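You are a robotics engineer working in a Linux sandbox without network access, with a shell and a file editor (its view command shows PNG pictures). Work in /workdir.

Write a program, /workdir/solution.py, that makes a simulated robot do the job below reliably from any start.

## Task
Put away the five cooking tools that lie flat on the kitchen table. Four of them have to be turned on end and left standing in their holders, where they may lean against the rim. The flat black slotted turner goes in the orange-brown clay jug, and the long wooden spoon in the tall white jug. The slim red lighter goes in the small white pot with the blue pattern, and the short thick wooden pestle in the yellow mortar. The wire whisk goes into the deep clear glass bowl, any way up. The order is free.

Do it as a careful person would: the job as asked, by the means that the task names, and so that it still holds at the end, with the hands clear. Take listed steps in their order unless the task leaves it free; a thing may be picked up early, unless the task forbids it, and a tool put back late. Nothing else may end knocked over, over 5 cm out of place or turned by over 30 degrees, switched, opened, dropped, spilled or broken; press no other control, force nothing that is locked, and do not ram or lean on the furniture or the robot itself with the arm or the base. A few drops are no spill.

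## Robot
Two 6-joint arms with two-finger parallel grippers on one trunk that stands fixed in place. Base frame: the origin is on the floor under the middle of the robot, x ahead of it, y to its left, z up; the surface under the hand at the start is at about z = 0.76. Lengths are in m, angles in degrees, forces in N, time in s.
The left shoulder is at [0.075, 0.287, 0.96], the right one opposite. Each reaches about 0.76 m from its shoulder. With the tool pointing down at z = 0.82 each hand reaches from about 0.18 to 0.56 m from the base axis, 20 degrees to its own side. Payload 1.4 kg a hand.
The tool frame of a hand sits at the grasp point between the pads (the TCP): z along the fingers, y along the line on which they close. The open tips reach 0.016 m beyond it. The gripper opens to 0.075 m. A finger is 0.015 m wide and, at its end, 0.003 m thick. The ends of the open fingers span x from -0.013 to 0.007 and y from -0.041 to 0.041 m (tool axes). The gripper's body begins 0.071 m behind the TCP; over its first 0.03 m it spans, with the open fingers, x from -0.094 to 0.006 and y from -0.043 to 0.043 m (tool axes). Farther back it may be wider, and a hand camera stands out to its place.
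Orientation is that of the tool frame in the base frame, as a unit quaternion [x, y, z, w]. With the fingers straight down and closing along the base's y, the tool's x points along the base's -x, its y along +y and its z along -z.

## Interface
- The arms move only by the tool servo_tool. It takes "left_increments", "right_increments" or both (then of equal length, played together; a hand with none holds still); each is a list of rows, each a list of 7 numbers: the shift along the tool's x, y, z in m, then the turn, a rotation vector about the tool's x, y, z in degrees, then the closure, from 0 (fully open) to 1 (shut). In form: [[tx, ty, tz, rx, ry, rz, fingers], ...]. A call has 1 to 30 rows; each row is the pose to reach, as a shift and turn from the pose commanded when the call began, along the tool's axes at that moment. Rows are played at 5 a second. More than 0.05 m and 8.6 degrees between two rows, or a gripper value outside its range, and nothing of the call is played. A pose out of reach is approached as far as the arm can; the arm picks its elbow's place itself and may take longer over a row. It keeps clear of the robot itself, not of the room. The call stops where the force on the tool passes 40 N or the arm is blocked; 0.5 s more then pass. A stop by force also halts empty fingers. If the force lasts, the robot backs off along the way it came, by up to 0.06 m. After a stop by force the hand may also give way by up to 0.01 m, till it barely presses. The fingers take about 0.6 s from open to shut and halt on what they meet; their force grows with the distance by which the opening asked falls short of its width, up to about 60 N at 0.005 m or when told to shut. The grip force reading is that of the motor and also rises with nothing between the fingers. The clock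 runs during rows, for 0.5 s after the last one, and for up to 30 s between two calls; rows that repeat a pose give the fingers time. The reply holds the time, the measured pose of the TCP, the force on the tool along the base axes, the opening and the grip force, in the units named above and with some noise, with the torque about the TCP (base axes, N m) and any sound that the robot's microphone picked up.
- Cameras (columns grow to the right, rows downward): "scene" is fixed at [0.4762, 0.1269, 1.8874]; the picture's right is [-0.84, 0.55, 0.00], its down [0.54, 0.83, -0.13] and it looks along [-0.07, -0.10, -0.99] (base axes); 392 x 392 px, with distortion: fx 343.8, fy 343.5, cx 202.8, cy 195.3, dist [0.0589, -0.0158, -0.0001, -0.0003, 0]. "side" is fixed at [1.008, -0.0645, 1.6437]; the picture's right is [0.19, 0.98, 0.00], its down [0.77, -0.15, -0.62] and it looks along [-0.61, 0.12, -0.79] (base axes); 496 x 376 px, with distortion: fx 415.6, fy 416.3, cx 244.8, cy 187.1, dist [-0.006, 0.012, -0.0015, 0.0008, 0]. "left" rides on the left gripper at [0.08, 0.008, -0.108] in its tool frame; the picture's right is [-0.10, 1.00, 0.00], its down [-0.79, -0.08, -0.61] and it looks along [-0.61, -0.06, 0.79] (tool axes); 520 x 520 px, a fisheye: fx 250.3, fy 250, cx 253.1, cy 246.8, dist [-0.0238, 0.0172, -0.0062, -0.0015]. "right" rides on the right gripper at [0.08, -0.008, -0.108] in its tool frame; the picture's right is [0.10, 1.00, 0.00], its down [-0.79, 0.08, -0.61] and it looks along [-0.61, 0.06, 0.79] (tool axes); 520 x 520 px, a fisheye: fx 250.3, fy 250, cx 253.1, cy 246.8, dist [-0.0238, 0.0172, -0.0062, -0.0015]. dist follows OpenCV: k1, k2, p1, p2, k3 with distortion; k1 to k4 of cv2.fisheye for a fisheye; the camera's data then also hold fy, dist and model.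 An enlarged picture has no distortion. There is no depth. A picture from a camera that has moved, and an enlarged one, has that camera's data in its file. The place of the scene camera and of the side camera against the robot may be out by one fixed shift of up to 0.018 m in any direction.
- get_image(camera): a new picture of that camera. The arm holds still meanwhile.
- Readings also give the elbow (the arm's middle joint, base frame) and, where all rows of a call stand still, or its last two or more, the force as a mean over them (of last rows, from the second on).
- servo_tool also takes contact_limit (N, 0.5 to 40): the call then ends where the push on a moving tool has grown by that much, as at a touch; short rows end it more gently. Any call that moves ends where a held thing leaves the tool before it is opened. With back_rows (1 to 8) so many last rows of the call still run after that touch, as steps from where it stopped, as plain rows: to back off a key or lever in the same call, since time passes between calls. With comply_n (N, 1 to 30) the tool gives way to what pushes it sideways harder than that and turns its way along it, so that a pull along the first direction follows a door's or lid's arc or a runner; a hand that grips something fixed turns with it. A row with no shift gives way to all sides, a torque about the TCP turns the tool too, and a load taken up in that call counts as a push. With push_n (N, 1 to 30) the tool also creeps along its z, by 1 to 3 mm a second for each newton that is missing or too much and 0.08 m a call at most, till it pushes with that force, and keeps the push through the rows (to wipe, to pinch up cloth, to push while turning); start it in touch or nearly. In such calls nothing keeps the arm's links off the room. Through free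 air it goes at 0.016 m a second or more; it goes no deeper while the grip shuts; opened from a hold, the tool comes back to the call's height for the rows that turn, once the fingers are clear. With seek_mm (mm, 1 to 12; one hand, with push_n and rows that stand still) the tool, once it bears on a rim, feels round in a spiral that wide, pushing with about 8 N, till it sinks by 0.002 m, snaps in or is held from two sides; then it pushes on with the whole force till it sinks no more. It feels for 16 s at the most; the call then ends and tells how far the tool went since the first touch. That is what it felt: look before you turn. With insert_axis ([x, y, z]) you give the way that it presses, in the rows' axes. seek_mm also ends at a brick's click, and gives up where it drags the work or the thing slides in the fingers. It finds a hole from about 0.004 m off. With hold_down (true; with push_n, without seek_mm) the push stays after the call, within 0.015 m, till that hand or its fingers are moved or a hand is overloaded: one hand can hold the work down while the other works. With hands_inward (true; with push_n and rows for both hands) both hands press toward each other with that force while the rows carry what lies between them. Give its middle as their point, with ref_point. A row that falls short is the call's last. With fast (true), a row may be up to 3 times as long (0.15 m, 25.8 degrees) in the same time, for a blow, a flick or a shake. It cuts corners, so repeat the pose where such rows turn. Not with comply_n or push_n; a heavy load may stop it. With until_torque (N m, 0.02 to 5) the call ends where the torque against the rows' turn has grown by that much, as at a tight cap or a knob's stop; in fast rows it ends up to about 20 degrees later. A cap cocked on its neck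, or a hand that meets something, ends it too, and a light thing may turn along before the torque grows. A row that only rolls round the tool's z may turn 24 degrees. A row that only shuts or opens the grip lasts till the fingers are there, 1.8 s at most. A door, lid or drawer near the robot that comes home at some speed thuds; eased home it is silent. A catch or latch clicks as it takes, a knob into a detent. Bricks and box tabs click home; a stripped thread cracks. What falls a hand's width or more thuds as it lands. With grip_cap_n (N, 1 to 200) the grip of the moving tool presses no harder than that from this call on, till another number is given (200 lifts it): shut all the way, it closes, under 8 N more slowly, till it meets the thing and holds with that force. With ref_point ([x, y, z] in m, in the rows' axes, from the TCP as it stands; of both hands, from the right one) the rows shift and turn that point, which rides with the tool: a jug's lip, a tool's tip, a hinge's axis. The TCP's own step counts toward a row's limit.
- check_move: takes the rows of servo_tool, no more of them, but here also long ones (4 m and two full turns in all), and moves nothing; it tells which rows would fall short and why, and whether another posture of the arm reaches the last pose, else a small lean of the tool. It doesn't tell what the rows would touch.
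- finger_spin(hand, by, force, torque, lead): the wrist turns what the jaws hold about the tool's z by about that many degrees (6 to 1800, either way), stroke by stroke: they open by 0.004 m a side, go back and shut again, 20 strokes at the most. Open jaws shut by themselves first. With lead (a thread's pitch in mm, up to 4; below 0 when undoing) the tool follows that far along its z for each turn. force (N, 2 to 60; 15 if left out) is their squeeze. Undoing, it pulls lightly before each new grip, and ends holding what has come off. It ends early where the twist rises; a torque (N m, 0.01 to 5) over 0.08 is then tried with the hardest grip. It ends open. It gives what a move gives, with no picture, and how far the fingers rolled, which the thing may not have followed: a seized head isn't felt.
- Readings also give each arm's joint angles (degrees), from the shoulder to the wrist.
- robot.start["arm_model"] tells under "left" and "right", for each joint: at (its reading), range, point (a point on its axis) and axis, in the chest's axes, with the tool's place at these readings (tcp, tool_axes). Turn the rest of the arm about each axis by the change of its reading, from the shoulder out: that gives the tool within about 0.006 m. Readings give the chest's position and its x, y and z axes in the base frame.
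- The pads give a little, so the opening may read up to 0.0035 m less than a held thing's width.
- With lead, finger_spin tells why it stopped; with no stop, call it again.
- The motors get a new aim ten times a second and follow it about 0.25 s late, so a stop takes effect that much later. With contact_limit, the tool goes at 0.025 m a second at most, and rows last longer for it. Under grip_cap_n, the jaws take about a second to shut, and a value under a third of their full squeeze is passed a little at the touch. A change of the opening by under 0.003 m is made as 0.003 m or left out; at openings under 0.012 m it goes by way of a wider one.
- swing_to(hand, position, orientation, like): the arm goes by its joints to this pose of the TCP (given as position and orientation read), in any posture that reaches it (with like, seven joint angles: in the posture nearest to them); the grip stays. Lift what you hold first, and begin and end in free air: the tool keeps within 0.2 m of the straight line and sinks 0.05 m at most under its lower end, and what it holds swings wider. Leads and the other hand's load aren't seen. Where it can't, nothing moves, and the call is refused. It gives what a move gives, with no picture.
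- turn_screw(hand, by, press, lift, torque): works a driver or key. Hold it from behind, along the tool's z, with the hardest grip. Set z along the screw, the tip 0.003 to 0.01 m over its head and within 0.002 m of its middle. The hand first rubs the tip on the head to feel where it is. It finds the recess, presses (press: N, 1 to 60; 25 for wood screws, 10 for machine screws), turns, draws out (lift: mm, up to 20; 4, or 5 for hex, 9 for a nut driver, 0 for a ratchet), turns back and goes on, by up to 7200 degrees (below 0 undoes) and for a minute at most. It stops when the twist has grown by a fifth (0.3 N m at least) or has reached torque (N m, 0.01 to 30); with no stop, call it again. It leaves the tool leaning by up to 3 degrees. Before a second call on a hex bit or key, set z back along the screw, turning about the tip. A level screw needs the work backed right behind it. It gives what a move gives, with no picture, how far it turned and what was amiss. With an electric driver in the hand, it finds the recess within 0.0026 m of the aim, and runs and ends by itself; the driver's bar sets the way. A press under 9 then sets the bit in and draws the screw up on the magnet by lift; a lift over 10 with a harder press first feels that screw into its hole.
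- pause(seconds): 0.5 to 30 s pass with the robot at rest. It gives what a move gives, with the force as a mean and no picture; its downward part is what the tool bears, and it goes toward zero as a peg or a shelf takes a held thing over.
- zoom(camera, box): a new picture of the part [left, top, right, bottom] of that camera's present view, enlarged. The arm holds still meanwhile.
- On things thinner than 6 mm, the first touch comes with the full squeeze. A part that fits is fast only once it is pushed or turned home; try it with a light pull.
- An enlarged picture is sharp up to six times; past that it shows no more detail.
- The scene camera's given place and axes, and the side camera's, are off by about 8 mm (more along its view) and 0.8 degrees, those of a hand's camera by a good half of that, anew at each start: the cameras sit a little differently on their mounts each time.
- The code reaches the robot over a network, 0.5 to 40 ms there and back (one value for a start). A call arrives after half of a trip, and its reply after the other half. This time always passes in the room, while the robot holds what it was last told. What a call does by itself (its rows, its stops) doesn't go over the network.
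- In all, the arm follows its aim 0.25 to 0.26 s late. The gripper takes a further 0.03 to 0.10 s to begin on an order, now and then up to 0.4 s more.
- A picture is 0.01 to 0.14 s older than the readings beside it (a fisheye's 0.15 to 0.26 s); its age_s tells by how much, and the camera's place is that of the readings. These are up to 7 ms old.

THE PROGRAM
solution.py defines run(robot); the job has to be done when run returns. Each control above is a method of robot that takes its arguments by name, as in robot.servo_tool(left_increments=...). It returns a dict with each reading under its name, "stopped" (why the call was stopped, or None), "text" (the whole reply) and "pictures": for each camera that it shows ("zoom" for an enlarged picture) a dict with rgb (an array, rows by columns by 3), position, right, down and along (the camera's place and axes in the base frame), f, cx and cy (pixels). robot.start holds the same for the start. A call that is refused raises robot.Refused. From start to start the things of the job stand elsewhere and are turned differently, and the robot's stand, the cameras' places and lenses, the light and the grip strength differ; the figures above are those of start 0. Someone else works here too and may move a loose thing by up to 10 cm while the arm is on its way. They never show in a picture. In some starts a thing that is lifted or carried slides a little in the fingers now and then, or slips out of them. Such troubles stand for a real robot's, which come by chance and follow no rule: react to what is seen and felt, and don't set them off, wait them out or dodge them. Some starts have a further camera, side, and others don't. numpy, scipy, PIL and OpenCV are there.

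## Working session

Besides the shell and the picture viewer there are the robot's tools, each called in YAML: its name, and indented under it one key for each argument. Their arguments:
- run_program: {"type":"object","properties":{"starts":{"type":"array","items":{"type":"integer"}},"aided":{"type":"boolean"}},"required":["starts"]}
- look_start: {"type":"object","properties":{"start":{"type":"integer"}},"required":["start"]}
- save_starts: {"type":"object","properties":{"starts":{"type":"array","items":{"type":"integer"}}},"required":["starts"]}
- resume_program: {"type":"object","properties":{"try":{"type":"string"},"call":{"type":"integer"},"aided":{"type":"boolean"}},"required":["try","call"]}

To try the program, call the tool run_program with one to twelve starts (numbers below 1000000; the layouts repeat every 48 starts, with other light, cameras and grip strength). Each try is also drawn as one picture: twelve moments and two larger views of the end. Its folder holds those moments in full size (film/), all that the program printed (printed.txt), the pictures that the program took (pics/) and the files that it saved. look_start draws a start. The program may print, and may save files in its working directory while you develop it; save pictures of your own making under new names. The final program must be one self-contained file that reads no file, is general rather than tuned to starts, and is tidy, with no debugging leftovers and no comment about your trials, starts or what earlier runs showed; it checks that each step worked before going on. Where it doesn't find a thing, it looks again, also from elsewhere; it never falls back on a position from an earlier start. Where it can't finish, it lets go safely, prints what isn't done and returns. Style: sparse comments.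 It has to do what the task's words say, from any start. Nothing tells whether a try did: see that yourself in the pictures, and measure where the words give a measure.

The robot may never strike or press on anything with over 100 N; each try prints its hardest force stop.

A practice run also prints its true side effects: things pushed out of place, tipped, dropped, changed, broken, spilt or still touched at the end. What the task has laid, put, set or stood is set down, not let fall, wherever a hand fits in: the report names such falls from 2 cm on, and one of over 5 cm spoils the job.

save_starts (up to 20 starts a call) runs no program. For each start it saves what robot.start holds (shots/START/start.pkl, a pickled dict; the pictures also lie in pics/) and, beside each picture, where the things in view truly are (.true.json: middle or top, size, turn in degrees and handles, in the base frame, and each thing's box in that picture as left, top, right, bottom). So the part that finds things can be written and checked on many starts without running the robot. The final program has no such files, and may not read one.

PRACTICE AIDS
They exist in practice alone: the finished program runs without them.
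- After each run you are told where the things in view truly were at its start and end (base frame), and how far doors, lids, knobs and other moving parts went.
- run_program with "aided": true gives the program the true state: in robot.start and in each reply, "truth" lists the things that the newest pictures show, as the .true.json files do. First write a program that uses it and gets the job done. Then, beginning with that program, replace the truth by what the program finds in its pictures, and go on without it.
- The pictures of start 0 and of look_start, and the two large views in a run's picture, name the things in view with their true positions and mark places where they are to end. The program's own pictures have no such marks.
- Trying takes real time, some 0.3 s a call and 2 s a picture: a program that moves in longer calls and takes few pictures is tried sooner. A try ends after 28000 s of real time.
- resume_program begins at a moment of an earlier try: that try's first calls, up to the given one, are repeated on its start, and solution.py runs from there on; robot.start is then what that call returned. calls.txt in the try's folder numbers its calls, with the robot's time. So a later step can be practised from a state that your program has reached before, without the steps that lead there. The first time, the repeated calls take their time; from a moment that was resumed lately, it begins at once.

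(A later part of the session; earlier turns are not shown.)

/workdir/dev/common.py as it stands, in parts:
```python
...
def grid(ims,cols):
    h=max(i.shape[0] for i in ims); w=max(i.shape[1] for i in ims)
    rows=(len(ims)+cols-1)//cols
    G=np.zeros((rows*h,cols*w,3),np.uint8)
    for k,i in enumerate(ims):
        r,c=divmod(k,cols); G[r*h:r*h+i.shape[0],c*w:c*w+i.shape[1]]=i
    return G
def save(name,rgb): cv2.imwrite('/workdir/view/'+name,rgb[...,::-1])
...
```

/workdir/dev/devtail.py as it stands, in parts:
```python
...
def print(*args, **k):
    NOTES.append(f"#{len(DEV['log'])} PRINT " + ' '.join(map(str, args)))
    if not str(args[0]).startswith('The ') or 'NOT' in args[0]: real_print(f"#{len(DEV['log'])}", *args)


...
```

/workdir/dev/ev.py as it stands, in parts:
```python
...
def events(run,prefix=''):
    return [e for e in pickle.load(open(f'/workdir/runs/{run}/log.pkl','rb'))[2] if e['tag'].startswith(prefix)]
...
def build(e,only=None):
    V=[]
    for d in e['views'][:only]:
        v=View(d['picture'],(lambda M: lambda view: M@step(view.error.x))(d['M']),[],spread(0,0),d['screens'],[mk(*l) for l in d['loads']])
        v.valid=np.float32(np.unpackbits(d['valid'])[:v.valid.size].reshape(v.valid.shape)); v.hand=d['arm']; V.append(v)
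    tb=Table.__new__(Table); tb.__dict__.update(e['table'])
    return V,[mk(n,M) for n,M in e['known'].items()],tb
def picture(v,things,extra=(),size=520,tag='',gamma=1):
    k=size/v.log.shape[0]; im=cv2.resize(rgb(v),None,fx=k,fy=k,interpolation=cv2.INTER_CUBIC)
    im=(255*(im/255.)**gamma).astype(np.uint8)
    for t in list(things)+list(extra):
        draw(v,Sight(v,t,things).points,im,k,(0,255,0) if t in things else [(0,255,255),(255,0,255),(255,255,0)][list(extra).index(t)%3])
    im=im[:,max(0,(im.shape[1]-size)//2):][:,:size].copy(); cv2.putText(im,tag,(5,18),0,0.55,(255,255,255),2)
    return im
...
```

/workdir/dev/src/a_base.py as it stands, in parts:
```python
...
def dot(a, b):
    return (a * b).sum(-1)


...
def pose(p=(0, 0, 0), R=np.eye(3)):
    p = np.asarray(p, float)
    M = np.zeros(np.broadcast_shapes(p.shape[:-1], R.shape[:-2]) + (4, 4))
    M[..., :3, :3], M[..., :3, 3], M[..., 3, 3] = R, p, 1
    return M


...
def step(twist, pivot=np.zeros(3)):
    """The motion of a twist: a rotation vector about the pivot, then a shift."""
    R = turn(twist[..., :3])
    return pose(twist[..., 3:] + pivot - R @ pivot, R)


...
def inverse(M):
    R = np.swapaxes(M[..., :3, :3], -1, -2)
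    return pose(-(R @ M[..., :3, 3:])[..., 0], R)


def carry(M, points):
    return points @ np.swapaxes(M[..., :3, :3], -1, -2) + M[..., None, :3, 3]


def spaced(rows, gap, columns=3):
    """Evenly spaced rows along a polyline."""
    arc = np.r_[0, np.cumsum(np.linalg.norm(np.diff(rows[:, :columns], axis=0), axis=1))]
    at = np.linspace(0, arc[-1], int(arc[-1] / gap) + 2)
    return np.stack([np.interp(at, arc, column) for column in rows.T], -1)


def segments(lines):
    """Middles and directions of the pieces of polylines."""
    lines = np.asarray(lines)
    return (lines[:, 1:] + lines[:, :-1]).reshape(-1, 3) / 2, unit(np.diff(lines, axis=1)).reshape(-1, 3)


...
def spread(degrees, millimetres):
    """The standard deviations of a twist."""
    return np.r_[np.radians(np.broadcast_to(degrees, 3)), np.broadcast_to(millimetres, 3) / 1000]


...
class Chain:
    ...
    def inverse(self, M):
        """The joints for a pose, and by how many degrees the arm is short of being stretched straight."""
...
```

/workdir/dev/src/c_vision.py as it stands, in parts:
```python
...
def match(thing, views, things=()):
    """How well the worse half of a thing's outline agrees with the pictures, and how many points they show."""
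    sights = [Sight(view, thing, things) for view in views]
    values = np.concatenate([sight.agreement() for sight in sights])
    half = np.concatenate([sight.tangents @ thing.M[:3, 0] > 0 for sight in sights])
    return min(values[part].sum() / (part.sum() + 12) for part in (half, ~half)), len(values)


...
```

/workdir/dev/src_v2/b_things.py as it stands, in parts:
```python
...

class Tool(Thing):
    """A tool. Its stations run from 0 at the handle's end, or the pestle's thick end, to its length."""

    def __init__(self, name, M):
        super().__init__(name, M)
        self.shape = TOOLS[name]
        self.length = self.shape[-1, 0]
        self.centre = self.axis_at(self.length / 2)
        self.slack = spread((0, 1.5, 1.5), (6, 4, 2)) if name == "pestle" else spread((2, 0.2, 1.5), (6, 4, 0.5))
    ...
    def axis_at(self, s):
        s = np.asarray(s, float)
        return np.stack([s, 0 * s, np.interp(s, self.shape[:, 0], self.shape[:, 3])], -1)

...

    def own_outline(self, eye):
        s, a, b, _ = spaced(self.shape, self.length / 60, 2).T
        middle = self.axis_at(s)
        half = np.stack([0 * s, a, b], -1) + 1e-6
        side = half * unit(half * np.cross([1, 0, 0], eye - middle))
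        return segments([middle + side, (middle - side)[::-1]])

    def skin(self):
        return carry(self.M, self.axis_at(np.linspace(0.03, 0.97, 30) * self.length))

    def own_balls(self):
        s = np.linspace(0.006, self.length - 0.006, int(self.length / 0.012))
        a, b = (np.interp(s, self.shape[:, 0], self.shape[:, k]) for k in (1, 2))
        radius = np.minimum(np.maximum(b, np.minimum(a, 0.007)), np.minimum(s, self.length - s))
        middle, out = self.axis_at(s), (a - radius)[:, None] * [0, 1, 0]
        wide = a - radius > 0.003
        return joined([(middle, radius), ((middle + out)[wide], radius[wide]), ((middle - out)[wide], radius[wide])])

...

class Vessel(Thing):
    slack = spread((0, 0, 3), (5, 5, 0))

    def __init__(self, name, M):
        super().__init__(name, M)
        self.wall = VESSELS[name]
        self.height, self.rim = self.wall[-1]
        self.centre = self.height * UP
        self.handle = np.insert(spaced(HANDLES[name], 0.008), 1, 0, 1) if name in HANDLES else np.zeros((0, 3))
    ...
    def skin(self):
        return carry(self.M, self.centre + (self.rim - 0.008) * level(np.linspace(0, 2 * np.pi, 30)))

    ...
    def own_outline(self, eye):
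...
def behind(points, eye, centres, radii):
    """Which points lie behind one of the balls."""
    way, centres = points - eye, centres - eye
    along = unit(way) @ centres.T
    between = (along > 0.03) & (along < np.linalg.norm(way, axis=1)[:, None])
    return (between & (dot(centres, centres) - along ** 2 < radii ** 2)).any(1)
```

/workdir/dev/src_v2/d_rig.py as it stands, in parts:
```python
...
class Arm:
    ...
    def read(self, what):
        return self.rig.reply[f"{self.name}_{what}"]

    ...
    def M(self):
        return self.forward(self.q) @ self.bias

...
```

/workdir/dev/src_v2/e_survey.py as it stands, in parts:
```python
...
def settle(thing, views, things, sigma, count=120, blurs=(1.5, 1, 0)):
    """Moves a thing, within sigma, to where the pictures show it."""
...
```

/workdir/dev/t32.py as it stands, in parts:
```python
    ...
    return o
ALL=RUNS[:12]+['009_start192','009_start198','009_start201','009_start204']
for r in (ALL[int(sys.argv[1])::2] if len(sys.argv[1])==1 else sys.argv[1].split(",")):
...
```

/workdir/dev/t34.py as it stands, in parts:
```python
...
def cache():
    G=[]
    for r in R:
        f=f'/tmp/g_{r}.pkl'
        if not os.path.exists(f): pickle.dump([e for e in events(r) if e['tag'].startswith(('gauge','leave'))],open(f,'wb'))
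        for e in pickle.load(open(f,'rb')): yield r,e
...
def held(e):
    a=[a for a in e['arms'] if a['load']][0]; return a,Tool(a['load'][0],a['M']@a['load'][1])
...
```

```bash
cd /workdir/dev; cat > t35.py <<'E'
from t34 import *
last=None
for r,e in cache():
    n=e['tag'].split(' ',1)[1]
    if not e['tag'].startswith('gauge') or (r=='009_start201' and n in('whisk','turner')): continue
    a,t=held(e)
    if last is None or last[0]!=(r,n) or e['k']-last[1]>25: L=a['load'][1]; print(); print(r[-3:],n,end=': ')
    last=((r,n),e['k'])
    t=Tool(n,a['M']@L); d=(t.middle-e['truth'][n]['centre'])@a['M'][:3,:3]*1000
    print(f"#{e['k']}{'^' if abs(t.M[2,0])>.5 else ''}",d.round().astype(int),end=' ')
E
export OMP_NUM_THREADS=1; python3 t35.py
```

```text
192 pestle: #74 [0 1 7] #80^ [  3 -10   6] #85 [-2 -2  7] 
192 pestle: #144 [3 7 2] #149^ [-7  8 10] #157^ [-6  4  9] 
192 whisk: #195 [ 2 -4  5] #200 [ 5 -4  6] #208 [ 6 -5  4] 
192 lighter: #245 [2 0 0] #250 [2 0 0] 
192 lighter: #290 [ 1 -2 -3] #295^ [-1  1  1] #303^ [-2  0  1] 
192 spoon: #340 [ 0  2 -2] #346^ [-3  6 -2] #354^ [-2  5 -1] 
192 turner: #391 [ 0  5 -7] #397^ [ 0  4 -7] #405^ [ 1  1 -5] 
198 pestle: #74 [6 1 3] #79 [-5  3  1] 
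198 pestle: #138 [ 4 -1  4] #143^ [6 6 4] #151^ [6 8 3] 
198 whisk: #266 [ 4 -8  6] #271 [ 7 -2 -3] #279 [ 8 -1 -2] 
198 lighter: #317 [-6  7 -4] #322 [ -5   4 -10] 
198 lighter: #361 [ 0 -5 -1] #367^ [-3  5 -5] #375^ [ 0  8 -7] 
198 spoon: #411 [ 0 -6  0] #417^ [-2  4 -1] #425^ [ 0  6 -3] 
198 turner: #463 [ 1  9 -7] #468^ [  4   0 -14] #476^ [  0  -1 -14] 
201 pestle: #74 [-2  9  1] #79^ [-2  4 12] #87^ [ 0  3 15] 
201 lighter: #280 [-4  6 -4] #285^ [-13  -1   5] #293^ [-9 -1  5] 
201 spoon: #329 [-5  0  0] #335^ [-3 -5  7] #343^ [ 0 -6  6] 
204 pestle: #74 [ 2  0 -4] #79^ [-1  2 -7] #87^ [-1  2 -6] 
204 whisk: #146 [ 2 -2  6] #151 [ 2 -5  6] #159 [ 3 -4  7] 
204 lighter: #198 [ 4 -1  1] #203^ [-1 -1 -2] #211^ [-2 -3 -1] 
204 spoon: #248 [-5  1 -3] #254^ [-2 -4  5] #260 [-6  2  1] 
204 spoon: #297 [-4  3 -3] #303^ [-2 -3  2] #308^ [-1 -3  0] #313^ [-2 -3  2] #318^ [-1 -3  0] #329 [-5  4 -1] 
204 spoon: #366 [-5  3 -4] #371 [-3  2 -2] 
204 turner: #410 [-5  4 -7] #416^ [-6  1  0] #421^ [-8 -2 -3] #426^ [-9 -4 -4] #434^ [-7 -3 -1] 
204 spoon: #493 [-6  2 -2] #498 [-6  3 -1] 
204 spoon: #535 [-7  2 -2] #540 [-6  1 -2] 
204 spoon: #577 [-3  2 -3] #585 [-5  3 -2] 
```

```bash
cd /workdir/dev; python3 - <<'E'
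p='src/b_things.py'; s=open(p).read()
a=s.index("    def own_outline(self, eye):\n        s, a, b, _"); b=s.index("    def skin(self):\n        return carry(self.M, self.axis_at(np.linspace(0.03")
s=s[:a]+'''    def own_outline(self, eye):
        gap = self.length / 60
        s, a, b, _ = spaced(self.shape, gap, 2).T + 1e-5
        way = (eye - self.axis_at(s)) / np.c_[a, a, b]
        cosine = (1 + way[:, 0] * np.gradient(a, s)) / np.hypot(way[:, 1], way[:, 2])
        aside, toward = np.arccos(np.clip(cosine, -1, 1)), np.unwrap(np.arctan2(way[:, 2], way[:, 1]))
        _, s, a, b, aside, toward = spaced(np.c_[b * aside, s, a, b, aside, toward], gap, 3).T
        sides = [self.axis_at(s) + np.c_[0 * s, a * np.cos(t), b * np.sin(t)] for t in (toward - aside, toward + aside)]
        points, tangents = segments([sides[1], sides[0][::-1]])
        grazed = np.sin(aside[1:]) + np.sin(aside[:-1]) > 0.01
        centres, radii = self.own_balls()
        seen = np.r_[grazed, grazed[::-1]] & ~behind(points, eye, centres, radii - 0.003)
        return points[seen], tangents[seen]

'''+s[b:]
open(p,'w').write(s)
E
cat > t36.py <<'E'
from ev import *
import time
exec(open('src_v2/b_things.py').read().replace('class Tool(','class OldTool(').split('class Vessel')[0])
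t=Tool('spoon',pose()); o=OldTool('spoon',pose())
for q in (t,o):
    P,T=q.own_outline(np.array([.1,0.1,1.])); print(len(P),P[10]*1000,T[10],P[-10]*1000,T[-10])
    t0=time.time(); [q.own_outline(np.array([.1,0.1,1.])) for _ in range(100)]; print((time.time()-t0)*10,'ms')
ims=[]
for r,k in (('009_start192',80),('009_start192',157),('009_start204',434)):
    e=[e for e in events(r,'gauge') if e['k']==k][0]; V,T,tb=build(e)
    ims+=[picture(v,[],v.loads,size=440) for v in V]
save('c.png',grid(ims,3))
E
export OMP_NUM_THREADS=1; python3 t36.py
```

```text
130 [44.42 -6.1   9.06] [ 1.    0.01 -0.  ] [39.47  6.14  7.84] [-1.    0.01  0.  ]
0.3384280204772949 ms
128 [48.67 -6.06  9.01] [ 1.    0.01 -0.  ] [43.7   6.1   7.79] [-1.    0.01  0.  ]
0.09222984313964844 ms
```

View /workdir/view/c.png

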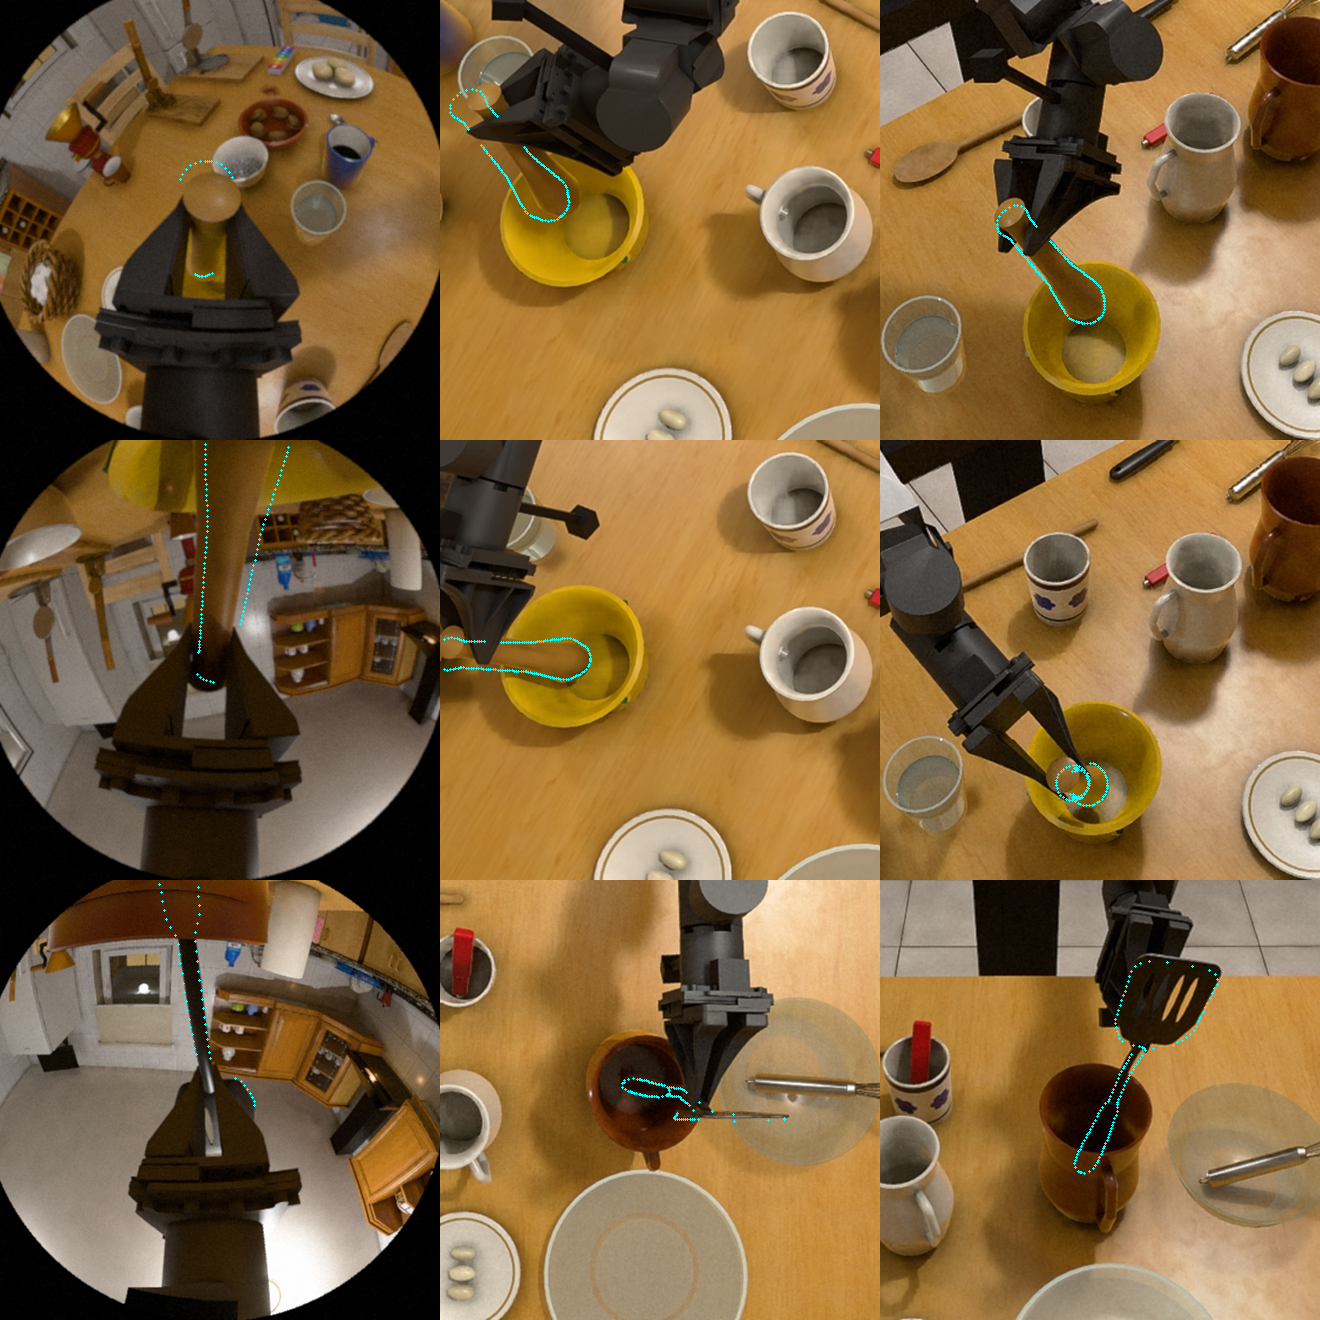

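```bash
cd /workdir/dev; cat > t37.py <<'E'
from t34 import *
import sys
rng=np.random.default_rng(1)
def run(mode,slip):
    last=None; out={}
    for r,e in cache():
        n=e['tag'].split(' ',1)[1]
        if not e['tag'].startswith('gauge') or (r=='009_start201' and n in('whisk','turner')): continue
        a,t=held(e)
        if last is None or last[0]!=(r,n) or e['k']-last[1]>25: L=a['load'][1]
        last=((r,n),e['k'])
        V,T,tb=build(e,int(sys.argv[1])); c=np.array(e['truth'][n]['centre']); ref=Tool(n,a['M']@L)
        L1=step(np.r_[0,np.radians(slip[0])*rng.choice([-1,1]),0,slip[1]/1000*rng.choice([-1,1]),0,0])@L
        res=[]
        for sig in mode:
            t=Tool(n,a['M']@L1); m=t.centre; t.centre=inverse(L1)[:3,3]; settle(t,V,T,sig,500,(2.5,1.5,1,0)); t.centre=m
            ax=ref.M[:3,0]; d=t.middle-c
            res.append([match(t,V,T)[0],1000*dot(d,ax),1000*np.linalg.norm(np.cross(d,ax)),np.degrees(np.arccos(min(1,dot(ax,t.M[:3,0]))))])
        out.setdefault(n,[]).append(res)
    for n,v in out.items():
        v=np.array(v); ratio=(v[:,1,0]-0.02)/np.maximum(v[:,0,0],0.01); pick=v[np.arange(len(v)),(ratio>1.25).astype(int)]
        f=lambda w:f'sc {w[:,0].mean():.2f} along {w[:,1].mean():.1f}±{w[:,1].std():.1f} acr {w[:,2].mean():.1f} turn {np.sqrt((w[:,3]**2).mean()):.1f}'
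        print(f' {n:8s} H0 {f(v[:,0])} | H1 {f(v[:,1])} | pick {f(pick)} {np.percentile(ratio,(10,50,90))}',flush=True)
for slip in ((0,0),(12,0),(0,12)):
    print(slip); run((spread((3,1,1),(1.5,2,2)),spread((5,7,1),(9,2,2))),slip)
E
export OMP_NUM_THREADS=1; (python3 t37.py 2 > /tmp/a0 2>&1 &); python3 t37.py 3; sleep 3; echo scene only; cat /tmp/a0
```

```text
(0, 0)
 pestle   H0 sc 0.29 along -0.7±4.3 acr 7.4 turn 1.7 | H1 sc 0.33 along -2.2±5.2 acr 7.1 turn 4.9 | pick sc 0.32 along -1.4±4.3 acr 7.9 turn 4.6 [0.93 0.98 1.57]
 whisk    H0 sc 0.39 along -1.8±3.8 acr 7.3 turn 1.1 | H1 sc 0.40 along -1.8±3.9 acr 7.3 turn 1.4 | pick sc 0.39 along -1.8±3.8 acr 7.3 turn 1.1 [0.93 0.97 1.  ]
 lighter  H0 sc 0.40 along 0.8±2.3 acr 4.1 turn 1.6 | H1 sc 0.41 along 0.7±2.6 acr 4.1 turn 4.4 | pick sc 0.40 along 0.8±2.3 acr 4.1 turn 1.6 [0.85 0.97 1.02]
 spoon    H0 sc 0.41 along 1.8±2.1 acr 4.3 turn 1.3 | H1 sc 0.42 along 0.2±3.6 acr 4.5 turn 1.7 | pick sc 0.41 along 1.8±2.1 acr 4.3 turn 1.3 [0.9  0.97 1.05]
 turner   H0 sc 0.41 along 0.3±3.9 acr 7.0 turn 1.4 | H1 sc 0.45 along -3.5±2.3 acr 7.1 turn 2.4 | pick sc 0.45 along -1.7±3.5 acr 6.9 turn 2.1 [0.92 0.99 1.38]
(12, 0)
 pestle   H0 sc 0.18 along -0.6±4.7 acr 11.8 turn 11.4 | H1 sc 0.31 along -1.3±4.0 acr 6.7 turn 3.3 | pick sc 0.31 along -1.5±3.9 acr 7.1 turn 6.5 [1.05 1.72 3.62]
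 whisk    H0 sc 0.26 along -2.2±4.1 acr 11.2 turn 10.5 | H1 sc 0.37 along -1.8±3.9 acr 7.0 turn 2.1 | pick sc 0.35 along -1.6±4.1 acr 8.0 turn 5.9 [1.19 1.27 1.94]
 lighter  H0 sc 0.23 along 1.0±3.3 acr 7.0 turn 10.1 | H1 sc 0.39 along 1.0±2.5 acr 5.0 turn 3.7 | pick sc 0.39 along 1.0±2.3 acr 5.5 turn 5.1 [1.08 1.66 2.55]
 spoon    H0 sc 0.23 along 3.4±2.4 acr 7.3 turn 10.8 | H1 sc 0.41 along 0.3±2.9 acr 4.3 turn 1.6 | pick sc 0.40 along 0.6±3.3 acr 4.7 turn 4.4 [1.23 1.57 2.78]
 turner   H0 sc 0.22 along 2.5±3.8 acr 8.9 turn 10.2 | H1 sc 0.44 along -3.5±2.3 acr 7.4 turn 2.4 | pick sc 0.43 along -2.5±3.9 acr 7.4 turn 3.3 [1.39 1.92 2.5 ]
(0, 12)
 pestle   H0 sc 0.23 along -0.5±10.4 acr 8.5 turn 1.6 | H1 sc 0.31 along -0.9±6.0 acr 8.3 turn 6.1 | pick sc 0.29 along -0.2±7.9 acr 8.1 turn 5.9 [0.92 1.23 1.73]
 whisk    H0 sc 0.30 along 1.0±8.8 acr 8.0 turn 1.4 | H1 sc 0.38 along -1.7±4.1 acr 8.1 turn 1.4 | pick sc 0.36 along 1.2±7.5 acr 8.0 turn 1.4 [0.89 1.17 1.7 ]
 lighter  H0 sc 0.32 along -0.8±9.7 acr 5.7 turn 1.6 | H1 sc 0.39 along 0.9±2.7 acr 5.7 turn 2.5 | pick sc 0.36 along -0.8±8.1 acr 5.5 turn 2.3 [0.98 1.16 1.43]
 spoon    H0 sc 0.39 along 1.1±9.3 acr 4.3 turn 1.5 | H1 sc 0.41 along 0.2±4.5 acr 4.7 turn 1.8 | pick sc 0.39 along 1.4±9.4 acr 4.4 turn 1.4 [0.86 0.97 1.17]
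 turner   H0 sc 0.32 along 10.6±6.7 acr 6.8 turn 1.7 | H1 sc 0.46 along -3.0±2.3 acr 7.4 turn 2.4 | pick sc 0.44 along -1.5±4.6 acr 7.1 turn 2.4 [1.1  1.38 1.53]
scene only
(0, 0)
 pestle   H0 sc 0.29 along -0.6±4.2 acr 7.5 turn 1.9 | H1 sc 0.31 along 0.5±8.6 acr 9.7 turn 8.1 | pick sc 0.30 along 0.3±5.1 acr 8.1 turn 3.0 [0.81 0.97 1.29]
 whisk    H0 sc 0.40 along -1.8±3.9 acr 7.4 turn 1.1 | H1 sc 0.41 along -1.9±3.9 acr 8.2 turn 2.9 | pick sc 0.40 along -1.8±3.9 acr 7.4 turn 1.1 [0.89 0.97 1.1 ]
 lighter  H0 sc 0.34 along 1.1±3.0 acr 4.1 turn 1.4 | H1 sc 0.36 along 0.6±2.8 acr 5.3 turn 4.0 | pick sc 0.35 along 0.9±2.6 acr 5.0 turn 2.2 [0.86 0.98 1.25]
 spoon    H0 sc 0.36 along 2.1±2.5 acr 5.3 turn 1.2 | H1 sc 0.38 along 0.1±5.5 acr 6.0 turn 5.8 | pick sc 0.37 along 2.6±3.2 acr 6.0 turn 5.1 [0.92 0.99 1.16]
 turner   H0 sc 0.38 along 1.2±3.7 acr 7.5 turn 1.2 | H1 sc 0.43 along -2.8±2.1 acr 7.8 turn 3.4 | pick sc 0.42 along -1.7±2.8 acr 8.0 turn 3.3 [0.9  1.01 1.73]
(12, 0)
 pestle   H0 sc 0.15 along 0.8±4.5 acr 11.3 turn 11.4 | H1 sc 0.26 along 1.4±8.4 acr 12.4 turn 10.4 | pick sc 0.26 along 0.8±5.7 acr 10.8 turn 8.1 [0.88 1.56 3.91]
 whisk    H0 sc 0.32 along -1.6±4.7 acr 13.7 turn 11.3 | H1 sc 0.40 along -1.6±3.5 acr 9.6 turn 5.4 | pick sc 0.39 along -1.7±4.4 acr 12.8 turn 9.4 [0.96 1.02 1.92]
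 lighter  H0 sc 0.25 along 0.6±3.3 acr 7.8 turn 11.0 | H1 sc 0.34 along 0.6±2.6 acr 5.6 turn 5.3 | pick sc 0.33 along 0.5±2.7 acr 7.0 turn 8.7 [0.91 1.21 2.81]
 spoon    H0 sc 0.25 along 3.3±3.1 acr 8.9 turn 11.5 | H1 sc 0.35 along 0.8±7.9 acr 6.3 turn 7.5 | pick sc 0.33 along 1.6±6.6 acr 6.2 turn 8.4 [1.   1.24 2.47]
 turner   H0 sc 0.25 along 3.4±5.1 acr 8.7 turn 10.8 | H1 sc 0.42 along -1.6±2.9 acr 8.1 turn 4.0 | pick sc 0.41 along -0.3±5.0 acr 8.2 turn 5.9 [1.01 1.95 2.59]
(0, 12)
 pestle   H0 sc 0.22 along -0.6±10.1 acr 8.6 turn 1.7 | H1 sc 0.30 along 2.3±10.1 acr 10.8 turn 9.9 | pick sc 0.29 along -0.4±10.0 acr 8.8 turn 4.9 [0.78 1.2  2.47]
 whisk    H0 sc 0.34 along 1.5±8.1 acr 7.3 turn 1.1 | H1 sc 0.40 along 1.4±3.7 acr 8.3 turn 1.9 | pick sc 0.39 along -0.2±4.9 acr 7.9 turn 1.8 [0.9  1.14 1.38]
 lighter  H0 sc 0.31 along -1.3±10.3 acr 6.4 turn 1.4 | H1 sc 0.36 along -1.4±5.1 acr 6.5 turn 3.9 | pick sc 0.34 along -2.2±9.5 acr 6.5 turn 2.4 [0.87 1.16 1.46]
 spoon    H0 sc 0.35 along 0.4±10.7 acr 5.5 turn 1.4 | H1 sc 0.36 along 1.8±9.2 acr 6.7 turn 8.0 | pick sc 0.37 along 1.4±10.6 acr 6.1 turn 5.2 [0.78 0.95 1.23]
 turner   H0 sc 0.31 along 11.3±8.3 acr 8.4 turn 1.6 | H1 sc 0.39 along 6.4±13.4 acr 7.3 turn 4.8 | pick sc 0.38 along 5.2±7.8 acr 8.8 turn 2.3 [0.8  1.21 1.7 ]
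```

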